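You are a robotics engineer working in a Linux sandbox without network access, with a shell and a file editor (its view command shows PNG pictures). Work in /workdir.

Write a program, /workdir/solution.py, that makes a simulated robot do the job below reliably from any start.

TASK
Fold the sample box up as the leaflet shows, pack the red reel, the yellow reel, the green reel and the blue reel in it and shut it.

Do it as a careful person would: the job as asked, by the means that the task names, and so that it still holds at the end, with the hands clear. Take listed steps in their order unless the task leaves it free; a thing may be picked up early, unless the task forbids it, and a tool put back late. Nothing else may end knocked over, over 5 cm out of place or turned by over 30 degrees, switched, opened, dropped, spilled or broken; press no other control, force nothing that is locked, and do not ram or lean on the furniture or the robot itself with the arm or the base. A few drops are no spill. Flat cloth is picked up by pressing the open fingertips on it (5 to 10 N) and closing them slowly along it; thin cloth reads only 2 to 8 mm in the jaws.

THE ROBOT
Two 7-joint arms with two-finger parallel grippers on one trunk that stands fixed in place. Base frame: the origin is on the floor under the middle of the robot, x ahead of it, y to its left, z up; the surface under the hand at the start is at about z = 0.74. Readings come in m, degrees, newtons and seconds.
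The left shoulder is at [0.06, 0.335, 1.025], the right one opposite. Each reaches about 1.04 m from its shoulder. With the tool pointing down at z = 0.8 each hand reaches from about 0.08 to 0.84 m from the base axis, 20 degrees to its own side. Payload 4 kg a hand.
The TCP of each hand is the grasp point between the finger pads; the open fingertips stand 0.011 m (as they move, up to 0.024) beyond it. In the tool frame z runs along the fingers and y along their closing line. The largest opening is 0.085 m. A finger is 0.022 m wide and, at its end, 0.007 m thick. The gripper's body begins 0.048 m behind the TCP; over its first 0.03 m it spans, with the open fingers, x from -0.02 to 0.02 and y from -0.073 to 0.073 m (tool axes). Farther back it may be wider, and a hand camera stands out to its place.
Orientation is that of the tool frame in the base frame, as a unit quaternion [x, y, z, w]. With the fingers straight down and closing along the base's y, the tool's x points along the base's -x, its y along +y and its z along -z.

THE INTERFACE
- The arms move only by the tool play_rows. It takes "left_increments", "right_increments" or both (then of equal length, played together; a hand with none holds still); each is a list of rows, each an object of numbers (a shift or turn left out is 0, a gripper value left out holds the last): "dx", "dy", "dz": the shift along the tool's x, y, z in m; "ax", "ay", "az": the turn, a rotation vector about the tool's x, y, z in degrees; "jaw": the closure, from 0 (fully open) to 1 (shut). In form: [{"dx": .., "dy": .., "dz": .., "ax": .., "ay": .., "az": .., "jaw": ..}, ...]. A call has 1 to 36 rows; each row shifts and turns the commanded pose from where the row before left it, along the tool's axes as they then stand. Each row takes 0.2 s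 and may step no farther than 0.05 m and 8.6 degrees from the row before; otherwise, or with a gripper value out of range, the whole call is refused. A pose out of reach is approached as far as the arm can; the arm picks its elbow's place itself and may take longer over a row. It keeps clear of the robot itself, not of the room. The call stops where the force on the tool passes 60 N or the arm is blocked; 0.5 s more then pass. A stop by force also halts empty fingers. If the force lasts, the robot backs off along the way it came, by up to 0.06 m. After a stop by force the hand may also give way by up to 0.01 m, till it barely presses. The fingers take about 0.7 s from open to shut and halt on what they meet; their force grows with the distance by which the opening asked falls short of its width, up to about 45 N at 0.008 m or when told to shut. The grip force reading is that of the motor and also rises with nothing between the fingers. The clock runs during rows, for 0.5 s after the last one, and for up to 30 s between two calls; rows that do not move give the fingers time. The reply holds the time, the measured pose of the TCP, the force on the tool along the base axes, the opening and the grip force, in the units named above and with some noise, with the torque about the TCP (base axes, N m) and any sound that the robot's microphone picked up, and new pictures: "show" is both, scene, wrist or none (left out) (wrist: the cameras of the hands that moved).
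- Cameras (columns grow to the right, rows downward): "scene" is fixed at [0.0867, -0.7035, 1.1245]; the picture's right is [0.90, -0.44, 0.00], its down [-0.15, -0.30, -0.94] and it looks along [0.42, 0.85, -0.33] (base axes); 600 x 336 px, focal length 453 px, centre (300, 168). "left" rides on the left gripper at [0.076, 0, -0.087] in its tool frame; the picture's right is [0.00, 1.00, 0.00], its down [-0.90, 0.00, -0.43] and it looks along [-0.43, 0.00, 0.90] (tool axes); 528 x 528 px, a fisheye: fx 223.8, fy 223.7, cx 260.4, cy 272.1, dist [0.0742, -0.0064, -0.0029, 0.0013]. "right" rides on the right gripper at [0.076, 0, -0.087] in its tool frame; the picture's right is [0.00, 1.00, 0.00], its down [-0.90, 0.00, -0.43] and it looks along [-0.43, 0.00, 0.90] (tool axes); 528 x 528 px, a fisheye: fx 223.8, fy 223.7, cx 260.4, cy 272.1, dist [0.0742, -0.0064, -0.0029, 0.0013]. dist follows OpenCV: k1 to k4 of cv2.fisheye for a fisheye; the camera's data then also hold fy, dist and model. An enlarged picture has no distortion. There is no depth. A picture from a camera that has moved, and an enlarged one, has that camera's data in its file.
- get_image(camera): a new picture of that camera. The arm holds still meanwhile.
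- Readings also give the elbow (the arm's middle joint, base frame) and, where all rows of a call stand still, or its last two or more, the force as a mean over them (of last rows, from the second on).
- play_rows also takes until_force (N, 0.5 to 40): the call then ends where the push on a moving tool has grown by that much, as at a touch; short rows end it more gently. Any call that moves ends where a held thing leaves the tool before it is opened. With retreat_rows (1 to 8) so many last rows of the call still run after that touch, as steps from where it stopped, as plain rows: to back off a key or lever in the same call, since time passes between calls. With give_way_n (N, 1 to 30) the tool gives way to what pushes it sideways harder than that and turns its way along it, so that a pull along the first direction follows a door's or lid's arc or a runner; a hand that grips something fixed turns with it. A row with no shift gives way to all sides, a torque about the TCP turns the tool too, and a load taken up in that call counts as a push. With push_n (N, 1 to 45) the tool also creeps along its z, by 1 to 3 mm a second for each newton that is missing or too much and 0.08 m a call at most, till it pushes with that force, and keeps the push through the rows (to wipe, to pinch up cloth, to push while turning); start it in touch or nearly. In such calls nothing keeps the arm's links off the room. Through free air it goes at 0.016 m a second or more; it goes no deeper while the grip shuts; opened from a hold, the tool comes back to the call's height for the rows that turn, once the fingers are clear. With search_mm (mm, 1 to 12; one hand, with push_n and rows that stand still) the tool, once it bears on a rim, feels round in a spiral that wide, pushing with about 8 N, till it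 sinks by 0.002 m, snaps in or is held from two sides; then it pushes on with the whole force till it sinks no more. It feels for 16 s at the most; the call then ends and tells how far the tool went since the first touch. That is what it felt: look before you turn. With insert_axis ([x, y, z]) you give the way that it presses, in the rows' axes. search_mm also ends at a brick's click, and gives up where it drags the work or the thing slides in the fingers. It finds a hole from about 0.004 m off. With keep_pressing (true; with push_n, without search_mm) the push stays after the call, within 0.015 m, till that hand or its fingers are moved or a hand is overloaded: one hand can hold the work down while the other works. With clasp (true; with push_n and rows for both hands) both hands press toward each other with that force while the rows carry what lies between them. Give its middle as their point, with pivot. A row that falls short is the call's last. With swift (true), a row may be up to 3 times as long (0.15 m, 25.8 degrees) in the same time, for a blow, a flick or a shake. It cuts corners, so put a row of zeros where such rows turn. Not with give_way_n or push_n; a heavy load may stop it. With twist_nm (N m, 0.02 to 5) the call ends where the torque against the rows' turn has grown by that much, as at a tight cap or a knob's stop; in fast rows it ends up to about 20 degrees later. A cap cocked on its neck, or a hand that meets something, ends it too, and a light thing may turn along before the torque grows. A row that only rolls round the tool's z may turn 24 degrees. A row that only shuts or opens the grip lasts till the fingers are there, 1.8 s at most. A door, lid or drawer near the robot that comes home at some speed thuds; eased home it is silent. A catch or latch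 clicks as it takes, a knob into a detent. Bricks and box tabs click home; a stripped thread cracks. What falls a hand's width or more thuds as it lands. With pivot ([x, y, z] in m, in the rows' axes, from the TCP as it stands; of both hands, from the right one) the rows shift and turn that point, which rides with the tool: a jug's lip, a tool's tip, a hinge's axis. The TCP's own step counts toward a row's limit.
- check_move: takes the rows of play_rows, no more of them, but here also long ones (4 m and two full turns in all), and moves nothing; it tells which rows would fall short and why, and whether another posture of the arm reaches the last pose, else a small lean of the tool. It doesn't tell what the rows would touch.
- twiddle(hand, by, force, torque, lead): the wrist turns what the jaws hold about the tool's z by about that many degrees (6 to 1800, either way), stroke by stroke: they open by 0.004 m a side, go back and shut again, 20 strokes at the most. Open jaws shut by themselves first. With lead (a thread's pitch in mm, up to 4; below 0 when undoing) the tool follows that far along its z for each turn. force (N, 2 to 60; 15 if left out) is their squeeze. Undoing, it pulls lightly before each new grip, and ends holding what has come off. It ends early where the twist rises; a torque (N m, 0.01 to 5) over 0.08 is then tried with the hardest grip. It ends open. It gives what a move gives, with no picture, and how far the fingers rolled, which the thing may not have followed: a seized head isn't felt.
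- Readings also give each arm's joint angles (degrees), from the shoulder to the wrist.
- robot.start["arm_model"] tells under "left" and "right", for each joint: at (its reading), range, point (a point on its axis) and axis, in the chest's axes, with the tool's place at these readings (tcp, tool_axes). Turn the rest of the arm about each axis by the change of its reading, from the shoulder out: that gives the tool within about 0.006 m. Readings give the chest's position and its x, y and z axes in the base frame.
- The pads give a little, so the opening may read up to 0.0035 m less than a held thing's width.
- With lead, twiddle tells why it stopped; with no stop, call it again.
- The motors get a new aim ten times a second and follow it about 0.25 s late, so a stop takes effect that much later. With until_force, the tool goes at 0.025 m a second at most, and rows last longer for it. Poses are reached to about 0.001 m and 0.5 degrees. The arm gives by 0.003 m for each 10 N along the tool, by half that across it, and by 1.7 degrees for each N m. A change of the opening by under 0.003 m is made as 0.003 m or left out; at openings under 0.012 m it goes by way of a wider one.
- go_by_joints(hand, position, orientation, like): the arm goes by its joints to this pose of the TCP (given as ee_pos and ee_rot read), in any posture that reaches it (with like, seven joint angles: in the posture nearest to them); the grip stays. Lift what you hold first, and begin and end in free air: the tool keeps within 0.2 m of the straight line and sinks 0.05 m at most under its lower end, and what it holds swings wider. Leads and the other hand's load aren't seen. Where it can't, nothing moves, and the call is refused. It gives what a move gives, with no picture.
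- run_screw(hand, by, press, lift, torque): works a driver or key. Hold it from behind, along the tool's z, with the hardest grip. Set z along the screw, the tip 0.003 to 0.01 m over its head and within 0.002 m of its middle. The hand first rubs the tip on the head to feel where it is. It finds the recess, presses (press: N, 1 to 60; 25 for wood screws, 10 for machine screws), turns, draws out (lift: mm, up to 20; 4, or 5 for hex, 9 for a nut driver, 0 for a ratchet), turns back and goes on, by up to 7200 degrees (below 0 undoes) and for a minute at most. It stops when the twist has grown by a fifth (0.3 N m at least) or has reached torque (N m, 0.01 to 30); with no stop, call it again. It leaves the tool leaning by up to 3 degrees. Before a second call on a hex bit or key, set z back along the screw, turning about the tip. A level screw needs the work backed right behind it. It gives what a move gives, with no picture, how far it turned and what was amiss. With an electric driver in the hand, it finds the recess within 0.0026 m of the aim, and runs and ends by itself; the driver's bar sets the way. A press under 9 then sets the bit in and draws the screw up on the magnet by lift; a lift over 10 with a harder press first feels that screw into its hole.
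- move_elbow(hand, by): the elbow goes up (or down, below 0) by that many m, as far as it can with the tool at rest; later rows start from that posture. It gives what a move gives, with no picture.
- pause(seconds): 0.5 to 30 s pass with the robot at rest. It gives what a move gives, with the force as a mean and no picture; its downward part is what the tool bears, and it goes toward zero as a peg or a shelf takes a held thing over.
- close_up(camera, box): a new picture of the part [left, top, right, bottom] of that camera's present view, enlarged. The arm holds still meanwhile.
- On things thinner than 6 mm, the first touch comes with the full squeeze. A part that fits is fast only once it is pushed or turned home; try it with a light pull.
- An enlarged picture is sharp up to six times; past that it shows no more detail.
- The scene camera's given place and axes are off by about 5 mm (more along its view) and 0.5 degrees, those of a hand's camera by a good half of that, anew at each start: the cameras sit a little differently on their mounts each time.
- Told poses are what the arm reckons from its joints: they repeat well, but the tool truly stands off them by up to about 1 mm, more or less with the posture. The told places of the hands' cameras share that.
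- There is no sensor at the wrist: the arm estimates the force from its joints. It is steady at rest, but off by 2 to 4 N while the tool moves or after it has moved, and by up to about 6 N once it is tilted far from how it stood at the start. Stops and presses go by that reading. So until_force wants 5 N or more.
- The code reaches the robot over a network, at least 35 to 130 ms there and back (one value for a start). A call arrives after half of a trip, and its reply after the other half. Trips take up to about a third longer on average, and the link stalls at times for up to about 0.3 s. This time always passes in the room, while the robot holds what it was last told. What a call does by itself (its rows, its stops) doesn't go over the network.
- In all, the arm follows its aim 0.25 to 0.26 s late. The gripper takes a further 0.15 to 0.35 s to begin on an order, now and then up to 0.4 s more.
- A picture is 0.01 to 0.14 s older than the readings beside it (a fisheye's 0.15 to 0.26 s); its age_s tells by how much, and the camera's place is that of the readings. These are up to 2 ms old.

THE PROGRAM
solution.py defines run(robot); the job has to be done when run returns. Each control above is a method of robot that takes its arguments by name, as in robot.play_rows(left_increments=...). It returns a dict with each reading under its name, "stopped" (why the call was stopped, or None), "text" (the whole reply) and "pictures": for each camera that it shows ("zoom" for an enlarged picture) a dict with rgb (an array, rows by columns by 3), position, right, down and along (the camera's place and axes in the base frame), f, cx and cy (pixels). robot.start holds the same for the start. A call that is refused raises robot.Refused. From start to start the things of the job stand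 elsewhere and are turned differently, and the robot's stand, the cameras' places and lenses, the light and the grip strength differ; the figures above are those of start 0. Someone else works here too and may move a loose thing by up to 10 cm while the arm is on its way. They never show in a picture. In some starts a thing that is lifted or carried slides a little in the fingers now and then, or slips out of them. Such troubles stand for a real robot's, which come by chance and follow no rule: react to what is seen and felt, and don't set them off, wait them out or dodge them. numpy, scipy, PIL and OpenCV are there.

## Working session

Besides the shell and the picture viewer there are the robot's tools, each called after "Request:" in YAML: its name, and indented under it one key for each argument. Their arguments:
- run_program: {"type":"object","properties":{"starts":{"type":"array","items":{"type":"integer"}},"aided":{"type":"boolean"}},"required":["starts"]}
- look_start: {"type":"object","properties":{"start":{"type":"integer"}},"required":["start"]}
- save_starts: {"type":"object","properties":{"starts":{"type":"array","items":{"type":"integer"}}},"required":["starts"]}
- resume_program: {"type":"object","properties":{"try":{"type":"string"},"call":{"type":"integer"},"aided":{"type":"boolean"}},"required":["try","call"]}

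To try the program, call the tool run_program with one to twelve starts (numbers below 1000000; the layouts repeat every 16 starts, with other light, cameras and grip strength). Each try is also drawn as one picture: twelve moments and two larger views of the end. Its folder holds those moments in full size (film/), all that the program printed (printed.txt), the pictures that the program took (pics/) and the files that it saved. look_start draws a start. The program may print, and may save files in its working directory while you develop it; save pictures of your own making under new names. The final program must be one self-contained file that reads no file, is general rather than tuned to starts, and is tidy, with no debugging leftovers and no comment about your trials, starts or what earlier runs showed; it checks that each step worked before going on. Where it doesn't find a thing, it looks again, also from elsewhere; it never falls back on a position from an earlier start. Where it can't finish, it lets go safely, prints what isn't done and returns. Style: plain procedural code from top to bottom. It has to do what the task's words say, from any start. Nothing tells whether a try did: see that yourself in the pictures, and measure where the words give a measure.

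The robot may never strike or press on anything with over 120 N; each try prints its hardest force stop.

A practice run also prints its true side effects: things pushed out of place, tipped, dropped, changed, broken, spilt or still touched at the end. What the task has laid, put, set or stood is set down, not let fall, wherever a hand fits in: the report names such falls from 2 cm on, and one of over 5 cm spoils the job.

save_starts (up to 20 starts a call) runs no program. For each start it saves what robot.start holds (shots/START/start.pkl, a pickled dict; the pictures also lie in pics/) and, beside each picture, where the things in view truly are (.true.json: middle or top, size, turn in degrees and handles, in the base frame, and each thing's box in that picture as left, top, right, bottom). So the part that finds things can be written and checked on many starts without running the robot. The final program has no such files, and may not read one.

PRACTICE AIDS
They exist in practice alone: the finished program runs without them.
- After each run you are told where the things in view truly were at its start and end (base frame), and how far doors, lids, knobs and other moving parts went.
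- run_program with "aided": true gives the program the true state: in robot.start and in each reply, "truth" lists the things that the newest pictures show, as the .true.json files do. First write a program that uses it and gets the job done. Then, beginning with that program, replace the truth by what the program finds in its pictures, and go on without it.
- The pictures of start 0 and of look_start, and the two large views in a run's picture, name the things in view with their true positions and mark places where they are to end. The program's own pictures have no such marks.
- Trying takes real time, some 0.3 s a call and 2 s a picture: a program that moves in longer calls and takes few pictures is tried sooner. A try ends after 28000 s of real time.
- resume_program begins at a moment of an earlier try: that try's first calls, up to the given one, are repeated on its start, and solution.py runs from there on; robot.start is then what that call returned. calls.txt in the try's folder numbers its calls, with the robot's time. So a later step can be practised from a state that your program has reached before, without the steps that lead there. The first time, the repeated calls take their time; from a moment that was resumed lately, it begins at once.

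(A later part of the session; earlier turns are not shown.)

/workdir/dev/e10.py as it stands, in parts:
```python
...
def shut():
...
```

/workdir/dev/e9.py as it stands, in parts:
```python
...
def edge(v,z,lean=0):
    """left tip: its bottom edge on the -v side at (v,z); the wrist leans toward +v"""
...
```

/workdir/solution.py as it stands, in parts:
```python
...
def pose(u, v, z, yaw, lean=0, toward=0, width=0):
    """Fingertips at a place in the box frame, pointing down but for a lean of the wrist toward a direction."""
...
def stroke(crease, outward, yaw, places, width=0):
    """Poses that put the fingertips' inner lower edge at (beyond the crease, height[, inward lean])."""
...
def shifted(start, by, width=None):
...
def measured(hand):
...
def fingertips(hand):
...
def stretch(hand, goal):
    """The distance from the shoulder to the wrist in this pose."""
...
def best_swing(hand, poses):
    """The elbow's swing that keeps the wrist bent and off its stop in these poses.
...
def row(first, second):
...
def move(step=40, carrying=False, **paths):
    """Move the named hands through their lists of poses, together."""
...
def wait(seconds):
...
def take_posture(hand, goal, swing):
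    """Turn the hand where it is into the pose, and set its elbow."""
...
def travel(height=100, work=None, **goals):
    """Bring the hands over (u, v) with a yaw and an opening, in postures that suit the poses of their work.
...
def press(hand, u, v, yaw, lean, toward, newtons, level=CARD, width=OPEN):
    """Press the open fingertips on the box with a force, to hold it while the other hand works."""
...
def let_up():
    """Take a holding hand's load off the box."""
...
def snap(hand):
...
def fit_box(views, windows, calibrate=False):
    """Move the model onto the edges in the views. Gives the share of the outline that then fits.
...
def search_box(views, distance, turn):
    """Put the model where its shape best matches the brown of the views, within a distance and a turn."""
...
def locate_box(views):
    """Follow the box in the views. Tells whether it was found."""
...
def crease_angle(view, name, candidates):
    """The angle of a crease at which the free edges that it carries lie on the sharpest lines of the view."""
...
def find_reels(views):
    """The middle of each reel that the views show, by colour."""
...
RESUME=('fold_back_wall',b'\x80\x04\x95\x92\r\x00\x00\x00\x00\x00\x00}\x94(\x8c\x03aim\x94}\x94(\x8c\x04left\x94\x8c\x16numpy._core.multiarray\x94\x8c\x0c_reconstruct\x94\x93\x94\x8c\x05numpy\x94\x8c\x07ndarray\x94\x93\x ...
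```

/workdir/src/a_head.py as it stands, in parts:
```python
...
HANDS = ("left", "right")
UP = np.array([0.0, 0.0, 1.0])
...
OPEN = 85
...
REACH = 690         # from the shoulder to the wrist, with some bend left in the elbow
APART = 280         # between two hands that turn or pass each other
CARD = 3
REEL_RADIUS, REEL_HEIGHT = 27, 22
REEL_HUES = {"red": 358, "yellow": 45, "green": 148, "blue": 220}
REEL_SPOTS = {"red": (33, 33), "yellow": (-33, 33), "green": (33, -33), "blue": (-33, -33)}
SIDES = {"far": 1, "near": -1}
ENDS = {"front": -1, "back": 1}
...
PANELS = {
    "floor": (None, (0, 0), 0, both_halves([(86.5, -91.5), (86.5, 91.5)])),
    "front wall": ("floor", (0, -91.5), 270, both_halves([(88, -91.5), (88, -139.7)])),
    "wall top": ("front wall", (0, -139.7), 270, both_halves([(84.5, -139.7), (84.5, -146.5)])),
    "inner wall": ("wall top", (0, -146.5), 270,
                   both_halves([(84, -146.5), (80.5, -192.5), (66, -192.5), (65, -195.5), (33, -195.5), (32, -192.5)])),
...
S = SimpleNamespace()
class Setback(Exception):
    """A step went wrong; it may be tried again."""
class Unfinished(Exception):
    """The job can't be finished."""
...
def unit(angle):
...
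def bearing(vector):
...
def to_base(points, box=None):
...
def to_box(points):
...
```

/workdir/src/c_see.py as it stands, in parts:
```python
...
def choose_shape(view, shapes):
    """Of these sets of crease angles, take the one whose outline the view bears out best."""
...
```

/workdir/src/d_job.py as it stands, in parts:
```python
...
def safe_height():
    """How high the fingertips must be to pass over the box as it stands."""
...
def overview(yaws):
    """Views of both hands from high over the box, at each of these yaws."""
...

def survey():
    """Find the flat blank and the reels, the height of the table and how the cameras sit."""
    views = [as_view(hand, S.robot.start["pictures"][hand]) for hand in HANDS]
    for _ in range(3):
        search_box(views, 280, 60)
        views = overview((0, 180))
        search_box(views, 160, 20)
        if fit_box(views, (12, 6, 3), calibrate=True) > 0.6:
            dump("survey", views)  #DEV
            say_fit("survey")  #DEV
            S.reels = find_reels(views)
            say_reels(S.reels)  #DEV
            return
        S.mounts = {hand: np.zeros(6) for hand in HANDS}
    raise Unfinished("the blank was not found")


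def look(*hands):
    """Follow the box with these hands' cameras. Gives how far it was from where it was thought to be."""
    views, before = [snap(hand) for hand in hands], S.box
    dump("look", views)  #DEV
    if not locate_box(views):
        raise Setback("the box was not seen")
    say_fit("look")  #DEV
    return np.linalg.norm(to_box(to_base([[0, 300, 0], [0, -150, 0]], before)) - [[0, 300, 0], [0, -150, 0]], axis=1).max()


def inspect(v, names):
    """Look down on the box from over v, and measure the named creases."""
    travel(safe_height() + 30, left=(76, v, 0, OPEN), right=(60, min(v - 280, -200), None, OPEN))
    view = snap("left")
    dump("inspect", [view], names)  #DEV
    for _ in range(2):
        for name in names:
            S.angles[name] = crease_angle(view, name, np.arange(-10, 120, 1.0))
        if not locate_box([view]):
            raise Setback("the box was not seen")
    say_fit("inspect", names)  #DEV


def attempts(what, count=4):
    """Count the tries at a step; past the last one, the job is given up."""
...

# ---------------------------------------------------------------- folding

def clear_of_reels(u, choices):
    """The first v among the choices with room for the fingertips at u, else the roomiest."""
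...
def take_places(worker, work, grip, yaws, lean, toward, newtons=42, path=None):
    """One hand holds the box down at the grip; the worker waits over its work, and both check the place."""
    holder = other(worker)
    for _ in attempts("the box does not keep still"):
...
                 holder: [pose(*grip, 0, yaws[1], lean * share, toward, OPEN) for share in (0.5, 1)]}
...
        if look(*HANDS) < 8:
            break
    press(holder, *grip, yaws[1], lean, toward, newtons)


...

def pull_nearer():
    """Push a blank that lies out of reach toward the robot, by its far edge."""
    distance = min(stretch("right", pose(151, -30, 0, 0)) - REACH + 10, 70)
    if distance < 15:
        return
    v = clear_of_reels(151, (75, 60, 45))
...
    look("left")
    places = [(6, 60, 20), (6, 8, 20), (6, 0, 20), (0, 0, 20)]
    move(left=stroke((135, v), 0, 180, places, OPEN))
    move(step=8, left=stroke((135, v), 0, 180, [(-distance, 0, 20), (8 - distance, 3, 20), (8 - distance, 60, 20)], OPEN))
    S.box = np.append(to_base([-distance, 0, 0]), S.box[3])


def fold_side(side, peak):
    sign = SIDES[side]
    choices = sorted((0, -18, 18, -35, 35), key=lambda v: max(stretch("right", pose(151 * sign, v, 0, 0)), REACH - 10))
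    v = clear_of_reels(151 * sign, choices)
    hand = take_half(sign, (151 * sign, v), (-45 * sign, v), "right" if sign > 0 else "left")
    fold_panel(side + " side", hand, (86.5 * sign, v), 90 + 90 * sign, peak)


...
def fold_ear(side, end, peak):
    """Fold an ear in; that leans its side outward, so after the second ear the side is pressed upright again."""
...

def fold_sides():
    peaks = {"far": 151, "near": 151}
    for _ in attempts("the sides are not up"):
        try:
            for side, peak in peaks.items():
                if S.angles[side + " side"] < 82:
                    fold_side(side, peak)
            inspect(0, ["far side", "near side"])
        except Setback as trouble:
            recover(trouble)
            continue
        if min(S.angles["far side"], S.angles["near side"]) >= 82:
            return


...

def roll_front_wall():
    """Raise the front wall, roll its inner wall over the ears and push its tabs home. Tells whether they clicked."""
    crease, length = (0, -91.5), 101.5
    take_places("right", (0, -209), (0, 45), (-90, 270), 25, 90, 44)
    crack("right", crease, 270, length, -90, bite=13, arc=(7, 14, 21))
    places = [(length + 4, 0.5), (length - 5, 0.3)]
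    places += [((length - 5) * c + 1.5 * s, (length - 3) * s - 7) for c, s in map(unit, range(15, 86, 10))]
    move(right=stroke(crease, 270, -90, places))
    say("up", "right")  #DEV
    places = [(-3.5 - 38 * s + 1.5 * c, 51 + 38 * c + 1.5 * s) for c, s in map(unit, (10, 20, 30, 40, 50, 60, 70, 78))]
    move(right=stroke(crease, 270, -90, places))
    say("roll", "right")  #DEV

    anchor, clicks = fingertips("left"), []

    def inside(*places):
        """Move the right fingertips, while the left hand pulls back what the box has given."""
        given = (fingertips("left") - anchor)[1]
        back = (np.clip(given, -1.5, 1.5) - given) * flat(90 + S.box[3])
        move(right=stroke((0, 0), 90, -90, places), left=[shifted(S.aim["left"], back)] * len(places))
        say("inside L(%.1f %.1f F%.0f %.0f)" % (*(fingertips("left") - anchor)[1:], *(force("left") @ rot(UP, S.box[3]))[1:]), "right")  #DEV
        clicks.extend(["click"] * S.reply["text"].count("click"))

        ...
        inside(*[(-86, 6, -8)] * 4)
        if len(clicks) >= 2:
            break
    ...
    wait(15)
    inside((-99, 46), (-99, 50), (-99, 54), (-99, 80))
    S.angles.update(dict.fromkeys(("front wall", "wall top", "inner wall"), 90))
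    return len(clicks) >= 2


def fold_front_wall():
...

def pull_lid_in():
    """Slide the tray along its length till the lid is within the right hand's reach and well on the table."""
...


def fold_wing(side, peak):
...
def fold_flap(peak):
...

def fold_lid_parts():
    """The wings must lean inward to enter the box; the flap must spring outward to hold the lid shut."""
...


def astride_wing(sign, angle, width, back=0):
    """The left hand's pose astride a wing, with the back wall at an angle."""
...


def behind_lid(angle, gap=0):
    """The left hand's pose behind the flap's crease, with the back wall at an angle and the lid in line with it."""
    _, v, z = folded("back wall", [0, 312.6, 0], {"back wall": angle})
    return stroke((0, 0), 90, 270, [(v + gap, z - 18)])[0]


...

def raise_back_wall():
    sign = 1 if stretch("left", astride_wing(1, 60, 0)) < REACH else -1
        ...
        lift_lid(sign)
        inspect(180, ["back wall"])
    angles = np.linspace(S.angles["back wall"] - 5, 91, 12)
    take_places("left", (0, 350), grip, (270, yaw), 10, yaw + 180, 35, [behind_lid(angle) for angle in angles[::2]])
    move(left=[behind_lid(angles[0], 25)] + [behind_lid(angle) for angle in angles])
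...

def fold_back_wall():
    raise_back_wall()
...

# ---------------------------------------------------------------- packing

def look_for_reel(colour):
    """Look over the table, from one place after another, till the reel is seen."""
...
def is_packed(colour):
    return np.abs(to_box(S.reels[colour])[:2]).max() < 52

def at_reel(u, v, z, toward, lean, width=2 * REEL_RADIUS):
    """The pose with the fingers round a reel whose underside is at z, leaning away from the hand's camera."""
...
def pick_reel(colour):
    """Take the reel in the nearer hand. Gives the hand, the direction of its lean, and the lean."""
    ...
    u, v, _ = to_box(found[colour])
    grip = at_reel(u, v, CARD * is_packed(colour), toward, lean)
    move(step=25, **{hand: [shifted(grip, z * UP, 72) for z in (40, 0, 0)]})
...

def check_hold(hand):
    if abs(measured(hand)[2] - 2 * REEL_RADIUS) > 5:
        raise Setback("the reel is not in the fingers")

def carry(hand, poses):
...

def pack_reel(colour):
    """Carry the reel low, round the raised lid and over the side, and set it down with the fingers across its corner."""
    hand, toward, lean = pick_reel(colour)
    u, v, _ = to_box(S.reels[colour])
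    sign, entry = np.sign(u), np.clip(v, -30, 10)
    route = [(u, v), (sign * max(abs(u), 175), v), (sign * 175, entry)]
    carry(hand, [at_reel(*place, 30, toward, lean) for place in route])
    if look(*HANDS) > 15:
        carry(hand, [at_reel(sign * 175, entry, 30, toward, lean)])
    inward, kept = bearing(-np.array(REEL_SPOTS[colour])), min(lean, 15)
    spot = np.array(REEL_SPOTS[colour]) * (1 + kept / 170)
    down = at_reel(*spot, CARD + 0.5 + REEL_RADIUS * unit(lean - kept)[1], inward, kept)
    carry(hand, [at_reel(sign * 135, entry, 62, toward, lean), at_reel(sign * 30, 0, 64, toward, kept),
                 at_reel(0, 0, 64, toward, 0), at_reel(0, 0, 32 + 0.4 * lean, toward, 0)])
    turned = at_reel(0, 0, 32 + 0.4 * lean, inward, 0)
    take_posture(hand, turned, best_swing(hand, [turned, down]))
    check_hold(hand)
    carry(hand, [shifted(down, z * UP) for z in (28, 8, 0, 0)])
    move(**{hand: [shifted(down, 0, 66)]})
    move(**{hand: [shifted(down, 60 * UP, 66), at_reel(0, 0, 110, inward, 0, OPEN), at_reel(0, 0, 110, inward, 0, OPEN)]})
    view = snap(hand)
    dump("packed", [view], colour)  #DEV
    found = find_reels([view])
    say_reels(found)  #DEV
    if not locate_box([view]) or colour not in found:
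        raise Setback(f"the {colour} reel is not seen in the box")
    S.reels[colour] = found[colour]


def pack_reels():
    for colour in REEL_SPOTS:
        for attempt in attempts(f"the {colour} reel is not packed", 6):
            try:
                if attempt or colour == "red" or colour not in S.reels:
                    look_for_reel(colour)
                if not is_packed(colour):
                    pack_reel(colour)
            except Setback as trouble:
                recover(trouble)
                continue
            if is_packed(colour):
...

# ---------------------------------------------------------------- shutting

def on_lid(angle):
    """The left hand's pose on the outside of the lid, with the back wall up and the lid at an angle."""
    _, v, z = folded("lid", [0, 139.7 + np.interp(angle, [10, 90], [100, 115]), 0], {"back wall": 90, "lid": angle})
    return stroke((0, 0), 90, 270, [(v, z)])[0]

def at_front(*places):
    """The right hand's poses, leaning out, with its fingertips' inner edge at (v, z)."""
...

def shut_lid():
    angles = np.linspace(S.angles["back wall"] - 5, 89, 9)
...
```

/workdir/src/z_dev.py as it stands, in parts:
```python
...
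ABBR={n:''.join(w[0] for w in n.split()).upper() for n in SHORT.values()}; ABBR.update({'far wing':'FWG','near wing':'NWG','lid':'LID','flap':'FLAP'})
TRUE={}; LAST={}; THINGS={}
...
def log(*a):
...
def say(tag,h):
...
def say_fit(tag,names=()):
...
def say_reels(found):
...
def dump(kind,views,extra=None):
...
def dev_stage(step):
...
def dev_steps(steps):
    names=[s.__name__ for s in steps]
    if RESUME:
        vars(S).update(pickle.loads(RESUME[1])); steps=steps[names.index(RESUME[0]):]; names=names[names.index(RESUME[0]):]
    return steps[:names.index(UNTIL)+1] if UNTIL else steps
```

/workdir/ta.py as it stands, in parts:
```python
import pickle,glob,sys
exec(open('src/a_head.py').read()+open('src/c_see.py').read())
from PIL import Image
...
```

```bash
cd /workdir && python - <<'E'
s=open('src/d_job.py').read()
def cut(a,b,new):
    global s
    i=s.index(a); j=s.index(b,i) if b else len(s)
    s=s[:i]+new+s[j:]
cut('def survey():','def look(','''def survey(attempt):
    """Find the flat blank and the reels, and how the cameras sit on their mounts."""
    S.mounts = {hand: np.zeros(6) for hand in HANDS}
    search_box([snap(hand) for hand in HANDS], 280, 60 + 30 * attempt)
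    views = overview((0, 180))
    search_box(views, 160, 20)
    S.surveyed = fit_box(views, (12, 6, 3), calibrate=True) > 0.7
    S.reels = find_reels(views)
    dump("survey", views)  #DEV
    say_fit("survey")  #DEV
    say_reels(S.reels)  #DEV


''')
cut('def inspect(','# ---------------------------------------------------------------- folding','''def view_from(u, v, yaw=0):
    """The left camera's view from over (u, v)."""
    u, v = [u, v] + 76 * unit(yaw)
    travel(safe_height() + 30, left=(u, v, yaw, OPEN), right=(60, min(v - 280, -200), None, OPEN))
    view = snap("left")
    dump("inspect", [view])  #DEV
    return view


def inspect(v, names):
    """Look down on the box from over v, and measure the named creases. Gives the least of their angles."""
    view = view_from(0, v)
    for _ in range(2):
        for name in names:
            S.angles[name] = crease_angle(view, name, np.arange(-10, 120, 1.0))
        if not locate_box([view]):
            raise Setback("the box was not seen")
    say_fit("inspect", names)  #DEV
    return min(S.angles[name] for name in names)


def inspect_shape(u, v, yaw, shapes):
    """Look at the box from over (u, v), and tell by its outline which of the shapes it has."""
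    view = view_from(u, v, yaw)
    for _ in range(2):
        choose_shape(view, shapes)
        if not locate_box([view]):
            raise Setback("the box was not seen")
    say_fit("shape", shapes[0])  #DEV


''')
s=s.replace('''    for _ in attempts("the box does not keep still"):
        poses = {worker: path or [pose(*work, 0, yaws[0]), pose(*np.add(work, grip) / 2, 0, yaws[0])],
                 holder: [pose(*grip, 0, yaws[1], lean * share, toward, OPEN) for share in (0.5, 1)]}
        travel(safe_height(), poses, **{worker: (*work, yaws[0], 0), holder: (*grip, yaws[1], OPEN)})
        if look(*HANDS) < 8:
            break
    press(holder, *grip, yaws[1], lean, toward, newtons)
''','''    poses = {worker: path or [pose(*work, 0, yaws[0]), pose(*np.add(work, grip) / 2, 0, yaws[0])],
             holder: [pose(*grip, 0, yaws[1], lean * share, toward, OPEN) for share in (0.5, 1)]}
    travel(safe_height(), poses, **{worker: (*work, yaws[0], 0), holder: (*grip, yaws[1], OPEN)})
    if look(*HANDS) > 25:
        raise Setback("the box has moved")
    press(holder, *grip, yaws[1], lean, toward, newtons)
''')
cut('def pull_nearer():','def fold_side(','''def beyond_reach():
    return stretch("right", pose(151, -30, 0, 0)) - REACH


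def pull_nearer():
    """Slide a blank that lies out of reach toward the robot, by its far edge."""
    distance = min(beyond_reach() + 10, 70 - S.pulled)
    if distance < 15:
        return
    v = clear_of_reels(151, (75, 60, 45))
    travel(left=(100, v, 180, OPEN), right=(60, -220, None, OPEN))
    look(*HANDS)
    move(left=stroke((134, v), 0, 180, [(6, 60, 20), (6, 8, 20), (6, 0, 20), (0, 0, 20)], OPEN))
    S.pulled += distance
    move(step=8, left=stroke((134, v), 0, 180, [(-distance, 0, 20), (8 - distance, 3, 20), (8 - distance, 60, 20)], OPEN))
    say("pulled", "left")  #DEV
    S.box = np.append(to_base([-distance, 0, 0]), S.box[3])


''')
s=s.replace('''def beyond_reach():
    return stretch("right", pose(151, -30, 0, 0)) - REACH


''','').replace("min(beyond_reach() + 10, 70 - S.pulled)",'min(stretch("right", pose(151, -30, 0, 0)) - REACH + 10, 70 - S.pulled)')
cut('def fold_sides():','def roll_front_wall():','''def fold_sides(attempt):
    if max(S.angles.values()) < 20:
        pull_nearer()
    for side in SIDES:
        if S.angles[side + " side"] < 84:
            fold_side(side, 151 + attempt)


def sides_are_up():
    return inspect(0, ["far side", "near side"]) >= 84


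def fold_ears(attempt):
    for side, end in (("near", "back"), ("far", "back"), ("near", "front"), ("far", "front")):
        if S.angles[f"{side} {end} ear"] < 75:
            fold_ear(side, end, 149 + 4 * attempt)


def ears_are_in():
    return inspect(0, ["far side", "near side"] + [f"{side} {end} ear" for side in SIDES for end in ENDS]) >= 75


''')
s=s.replace('''def roll_front_wall():
    """Raise the front wall, roll its inner wall over the ears and push its tabs home. Tells whether they clicked."""''','''def fold_front_wall(attempt):
    """Raise the front wall, roll its inner wall over the ears and push its tabs home."""''')
s=s.replace('''    anchor, clicks = fingertips("left"), []
''','''    anchor, S.clicks = fingertips("left"), 0
''').replace('''clicks.extend(["click"] * S.reply["text"].count("click"))''','''S.clicks += S.reply["text"].count("click")''').replace("if len(clicks) >= 2:","if S.clicks >= 2:")
cut('''    S.angles.update(dict.fromkeys(("front wall", "wall top", "inner wall"), 90))''','def pull_lid_in():','''

def front_wall_is_locked():
    names = ("front wall", "wall top", "inner wall")
    shapes = [(90, 90, 90), (80, 75, 95), (65, 65, 75), (51, 54, 63), (37, 12, 10), (15, 12, 10), (2, 6, 6)]
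    inspect_shape(0, 0, 0, [dict(zip(names, shape)) for shape in shapes])
    return S.angles["front wall"] == 90


''')
cut('def fold_lid_parts():','def astride_wing(','''def fold_lid_parts(attempt):
    """The wings must lean inward to enter the box; the flap must spring outward to hold the lid shut."""
    if attempt == 0:
        pull_lid_in()
    for side in SIDES:
        if S.angles[side + " wing"] < 90:
            fold_wing(side, 160 + 2 * attempt)
    if S.angles["flap"] < 62:
        fold_flap(127)


def lid_parts_are_up():
    inspect(250, ["far wing", "near wing", "flap"])
    return min(S.angles["far wing"], S.angles["near wing"]) >= 90 and S.angles["flap"] >= 62


''')
s=s.replace("stroke((0, 0), 90, 270, [(v + gap, z - 18)])[0]","stroke((0, 0), 90, 180, [(v + gap, z - 13)])[0]")
s=s.replace("def raise_back_wall():","def fold_back_wall(attempt):").replace("grip, (270, yaw), 10","grip, (180, yaw), 10")
s=s.replace('''        inspect(180, ["back wall"])
    angles''','''        if inspect(180, ["back wall"]) < 12:
            raise Setback("the back wall has not started")
    angles''')
cut('def fold_back_wall():','# ---------------------------------------------------------------- packing','''def back_wall_is_up():
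    """Nothing holds the back wall till the lid is shut, so it sinks back to less than half way."""
    return inspect(180, ["back wall"]) >= 29


''')
cut('def pack_reel(colour):','# ---------------------------------------------------------------- shutting','''def pack_reel(colour):
    """Carry the reel low, round the raised lid and over the side, and set it down with the fingers across its corner."""
    hand, toward, lean = pick_reel(colour)
    u, v, _ = to_box(S.reels.pop(colour))
    sign, entry = np.sign(u), np.clip(v, -30, 10)
    if max(abs(u), abs(v)) < 80:
        carry(hand, [at_reel(u, v, 32, toward, lean)])
    else:
        route = [(u, v), (sign * max(abs(u), 175), v), (sign * 175, entry)]
        carry(hand, [at_reel(*place, 30, toward, lean) for place in route])
        look(*HANDS)
        carry(hand, [at_reel(sign * 135, entry, 62, toward, lean), at_reel(sign * 30, 0, 64, toward, lean / 3)])
    inward, kept = bearing(-np.array(REEL_SPOTS[colour])), min(lean, 15)
    spot = np.array(REEL_SPOTS[colour]) * (1 + kept / 170)
    down = at_reel(*spot, CARD + 0.5 + REEL_RADIUS * unit(lean - kept)[1], inward, kept)
    carry(hand, [at_reel(0, 0, z, toward, 0) for z in (to_box(S.aim[hand][0])[2] - 23, 32 + 0.4 * lean)])
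    turned = at_reel(0, 0, 32 + 0.4 * lean, inward, 0)
    take_posture(hand, turned, best_swing(hand, [turned, down]))
    carry(hand, [shifted(down, z * UP) for z in (28, 8, 0, 0)])
    move(**{hand: [shifted(down, 0, 66)]})
    move(**{hand: [shifted(down, 60 * UP, 66)] + [at_reel(0, 0, 110, inward, 0, OPEN)] * 3})
    view = snap(hand)
    dump("packed", [view], colour)  #DEV
    locate_box([view])
    S.reels.update(find_reels([view]))
    say_reels(S.reels)  #DEV
    if not is_packed(colour):
        raise Setback(f"the {colour} reel is not seen in the box")


def pack_reels(attempt):
    S.reels = {}
    for colour in REEL_SPOTS:
        if colour not in S.reels:
            look_for_reel(colour)
        if not is_packed(colour):
            pack_reel(colour)


def reels_are_packed():
    view = view_from(0, 0)
    if not locate_box([view]):
        raise Setback("the box was not seen")
    S.reels = find_reels([view])
    say_reels(S.reels)  #DEV
    return all(is_packed(colour) for colour in REEL_SPOTS)


''')
s=s.replace("    return np.abs(to_box(S.reels[colour])[:2]).max() < 52","    return colour in S.reels and np.abs(to_box(S.reels[colour])[:2]).max() < 50")
s=s.replace("CARD * is_packed(colour), toward, lean)","CARD * (max(abs(u), abs(v)) < 80), toward, lean)")
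s=s.replace("np.interp(angle, [10, 90], [100, 115]), 0]","np.interp(angle, [10, 50], [157, 115]), 0]").replace("return stroke((0, 0), 90, 270, [(v, z)])[0]","return stroke((0, 0), 90, 180, [(v, z)])[0]")
cut('def shut_lid():',None,'''def lower_lid():
    """Pin the front wall, push the back wall up again and bring the lid down till the wings have entered."""
    angles = np.linspace(S.angles["back wall"] - 5, 89, 9)
    press("right", 0, -97, 90, 25, 270, 16, level=47, width=70)
    move(left=[behind_lid(angles[0], 25)] + [behind_lid(angle) for angle in angles])
    say("wall up", "left")  #DEV
    move(left=[on_lid(angle) for angle in (10, 20, 30, 38, 45, 55)])
    S.angles.update({"back wall": 88, "lid": 55})
    say("lid55", "left")  #DEV
    let_up()


def tuck_flap():
    """Push the flap's edge in behind the front wall as the lid comes down."""
    move(right=at_front((-118, 66)))
    move(left=[on_lid(angle) for angle in (S.angles["lid"] - 5, 65, 73)])
    move(right=at_front((-105, 60), (-97, 57), (-90, 55), (-84, 54.5), (-79, 54.5), (-75, 54.5)))
    say("guide", "right")  #DEV
    move(left=[on_lid(angle) for angle in (76, 79, 82)])
    say("lid82", "left")  #DEV
    move(right=at_front((-90, 58), (-110, 80), (-160, 130)))


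def shut_lid(attempt):
    started = S.angles["lid"] > 40
    work = {"left": [on_lid(angle) for angle in (10, 50, 90)], "right": at_front((-86, 55)) + [pose(0, -97, 55, 90, 12, 270)]}
    travel(safe_height(), work, left=(0, 100 if started else 340, 180, 0), right=(0, -190 if started else -60, 90, 70))
    if look(*HANDS) > 25:
        raise Setback("the box has moved")
    if not started:
        lower_lid()
    if S.angles["lid"] < 80:
        tuck_flap()
    move(left=[on_lid(angle) for angle in (82, 85, 88, 90, 92, 94, 96)])
    say("home", "left")  #DEV
    wait(10)
    move(step=5, left=[shifted(S.aim["left"], 25 * UP)])
    S.angles.update({"back wall": 88, "lid": 70, "flap": 85})


def lid_is_shut():
    shapes = [{"back wall": 88, "lid": angle} for angle in range(92, 30, -4)]
    inspect_shape(-80, -20, 90, shapes + [{"back wall": angle, "lid": 0} for angle in range(25, 90, 5)])
    return S.angles["lid"] >= 88


# ---------------------------------------------------------------- the job

def let_go():
    """Set down or release whatever is in the fingers, and draw the hands back."""
    let_up()
    for hand in HANDS:
        if holds_reel(hand):
            for _ in range(4):
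                S.reply = S.robot.play_rows(until_force=8, **{hand + "_increments": [row(S.aim[hand], shifted(S.aim[hand], -20 * UP))]})
                S.aim = {**S.aim, hand: (*measured(hand)[:2], S.aim[hand][2])}
                if S.reply["stopped"]:
                    break
        width = np.clip(measured(hand)[2] + 12, 15, OPEN)
        back = -S.aim[hand][1][:, 2] * 50 * (fingertips(hand)[2] < safe_height() - 20)
        move(**{hand: [shifted(S.aim[hand], 0, width)] * 4 + [shifted(S.aim[hand], back, width)]})


def recover():
    """After a setback: let go and find the box anew."""
    for yaw in (0, 180, 90, 0):
        try:
            let_go()
            if not S.surveyed or locate_box(overview((yaw,))):
                return
        except Setback as trouble:
            print(trouble)
    raise Unfinished("the box was lost from sight")


def persist(act, check, tries):
    """Do a step, again if need be, till its check is passed."""
    for attempt in range(tries + 1):
        try:
            if attempt and check():
                return
            if attempt < tries:
                act(attempt)
        except Setback as trouble:
            print("setback:", trouble)
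            log("SETBACK", trouble)  #DEV
            recover()
    raise Unfinished("a step kept failing")


def run(robot):
    S.robot, S.reply = robot, robot.start
    S.aim = {hand: (*measured(hand)[:2], OPEN) for hand in HANDS}
    chest, chest_axes = np.array(robot.start["chest position"]), np.array(robot.start["chest axes"])
    S.shoulders = {hand: 1000 * (chest + robot.start["arm_model"][hand]["point"][1] @ chest_axes) for hand in HANDS}
    S.box = np.array([450.0, 0.0, TABLE, 0.0])
    S.angles = dict.fromkeys(PANELS, 0.0)
    S.pressing, S.surveyed, S.pulled = {}, False, 0
    steps = [("find the blank", survey, lambda: S.surveyed, 4),
             ("fold the sides up", fold_sides, sides_are_up, 6),
             ("fold the ears in", fold_ears, ears_are_in, 5),
             ("lock the front wall", fold_front_wall, front_wall_is_locked, 5),
             ("fold the lid's wings and flap", fold_lid_parts, lid_parts_are_up, 6),
             ("raise the back wall", fold_back_wall, back_wall_is_up, 4),
             ("pack the reels", pack_reels, reels_are_packed, 12),
             ("shut the lid", shut_lid, lid_is_shut, 5)]
    steps = dev_steps(steps)  #DEV
    try:
        while steps:
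            dev_stage(steps[0][1])  #DEV
            persist(*steps[0][1:])
            steps.pop(0)
        print("The box is folded, packed and shut.")
        log("DONE", {ABBR[n]: a for n, a in TRUE.items() if n != "box"})  #DEV
    except Unfinished as reason:
        log("UNFINISHED", reason)  #DEV
        print(f"Stopped: {reason}. Not done: " + "; ".join(step[0] for step in steps))
        try:
            let_go()
        except Setback as trouble:
            print(trouble)
''')
s=s.replace('''def check_hold(hand):
    if abs(measured(hand)[2] - 2 * REEL_RADIUS) > 5:
''','''def holds_reel(hand):
    return S.aim[hand][2] < 45 and abs(measured(hand)[2] - 2 * REEL_RADIUS) < 5


def check_hold(hand):
    if not holds_reel(hand):
''')
open('src/d_job.py','w').write(s)
s=open('src/a_head.py').read()
s=s.replace("CARD = 3\n","TABLE = 740\nCARD = 3\n")
open('src/a_head.py','w').write(s)
s=open('src/z_dev.py').read()
s=s.replace("names=[s.__name__ for s in steps]","names=[s[1].__name__ for s in steps]")
open('src/z_dev.py','w').write(s)
E
./mk2 dev from=057:shut_lid; sed -i "s/^RESUME=(\(.*\))$/&\nS.surveyed=True/" solution.py; python - <<'E'
s=open('/workdir/solution.py').read()
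s=s.replace("vars(S).update(pickle.loads(RESUME[1]));","vars(S).update(pickle.loads(RESUME[1])); S.surveyed=True;")
open('/workdir/solution.py','w').write(s)
E
```

```text
/workdir/runs/057_start0 resume at call [['320', '751.9', 's', 'play_rows'], ['321', '752.0', 's', 'get_image']]
```

```bash
cd /workdir && wc -l src/*.py && cat mk2
```

```text
  121 src/a_head.py
  227 src/b_move.py
  229 src/c_see.py
  625 src/d_job.py
   61 src/z_dev.py
 1263 total
#!/usr/bin/env python
"""mk2 final | mk2 dev [until=STEP] [from=RUN:STEP] [extra=FILE]"""
import sys,glob,ast,re
src=''.join(open(f).read() for f in sorted(glob.glob('/workdir/src/[a-y]_*.py')))
o=dict(a.split('=') for a in sys.argv[2:])
if sys.argv[1]=='final':
    src=''.join(l for l in src.splitlines(True) if not l.rstrip().endswith('#DEV'))
else:
    src+=open('/workdir/src/z_dev.py').read()+'UNTIL=%r\n'%o.get('until')
    if 'from' in o:
        run,step=o['from'].split(':'); d=glob.glob('/workdir/runs/%s*'%run)[0]
        src+='RESUME=(%r,%r)\n'%(step,open(d+'/state_%s.pkl'%step,'rb').read())
        t=float(re.search(r'== %s t=(\d+)'%step,open(d+'/log.txt').read()).group(1))
        c=[l.split() for l in open(d+'/calls.txt') if l.split()[0].isdigit()]
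        print(d,'resume at call',[x for x in c if abs(float(x[1])-t)<=0.7])
    else: src+='RESUME=None\n'
    if 'extra' in o: src+=open(o['extra']).read()
ast.parse(src); open('/workdir/solution.py','w').write(src)
```

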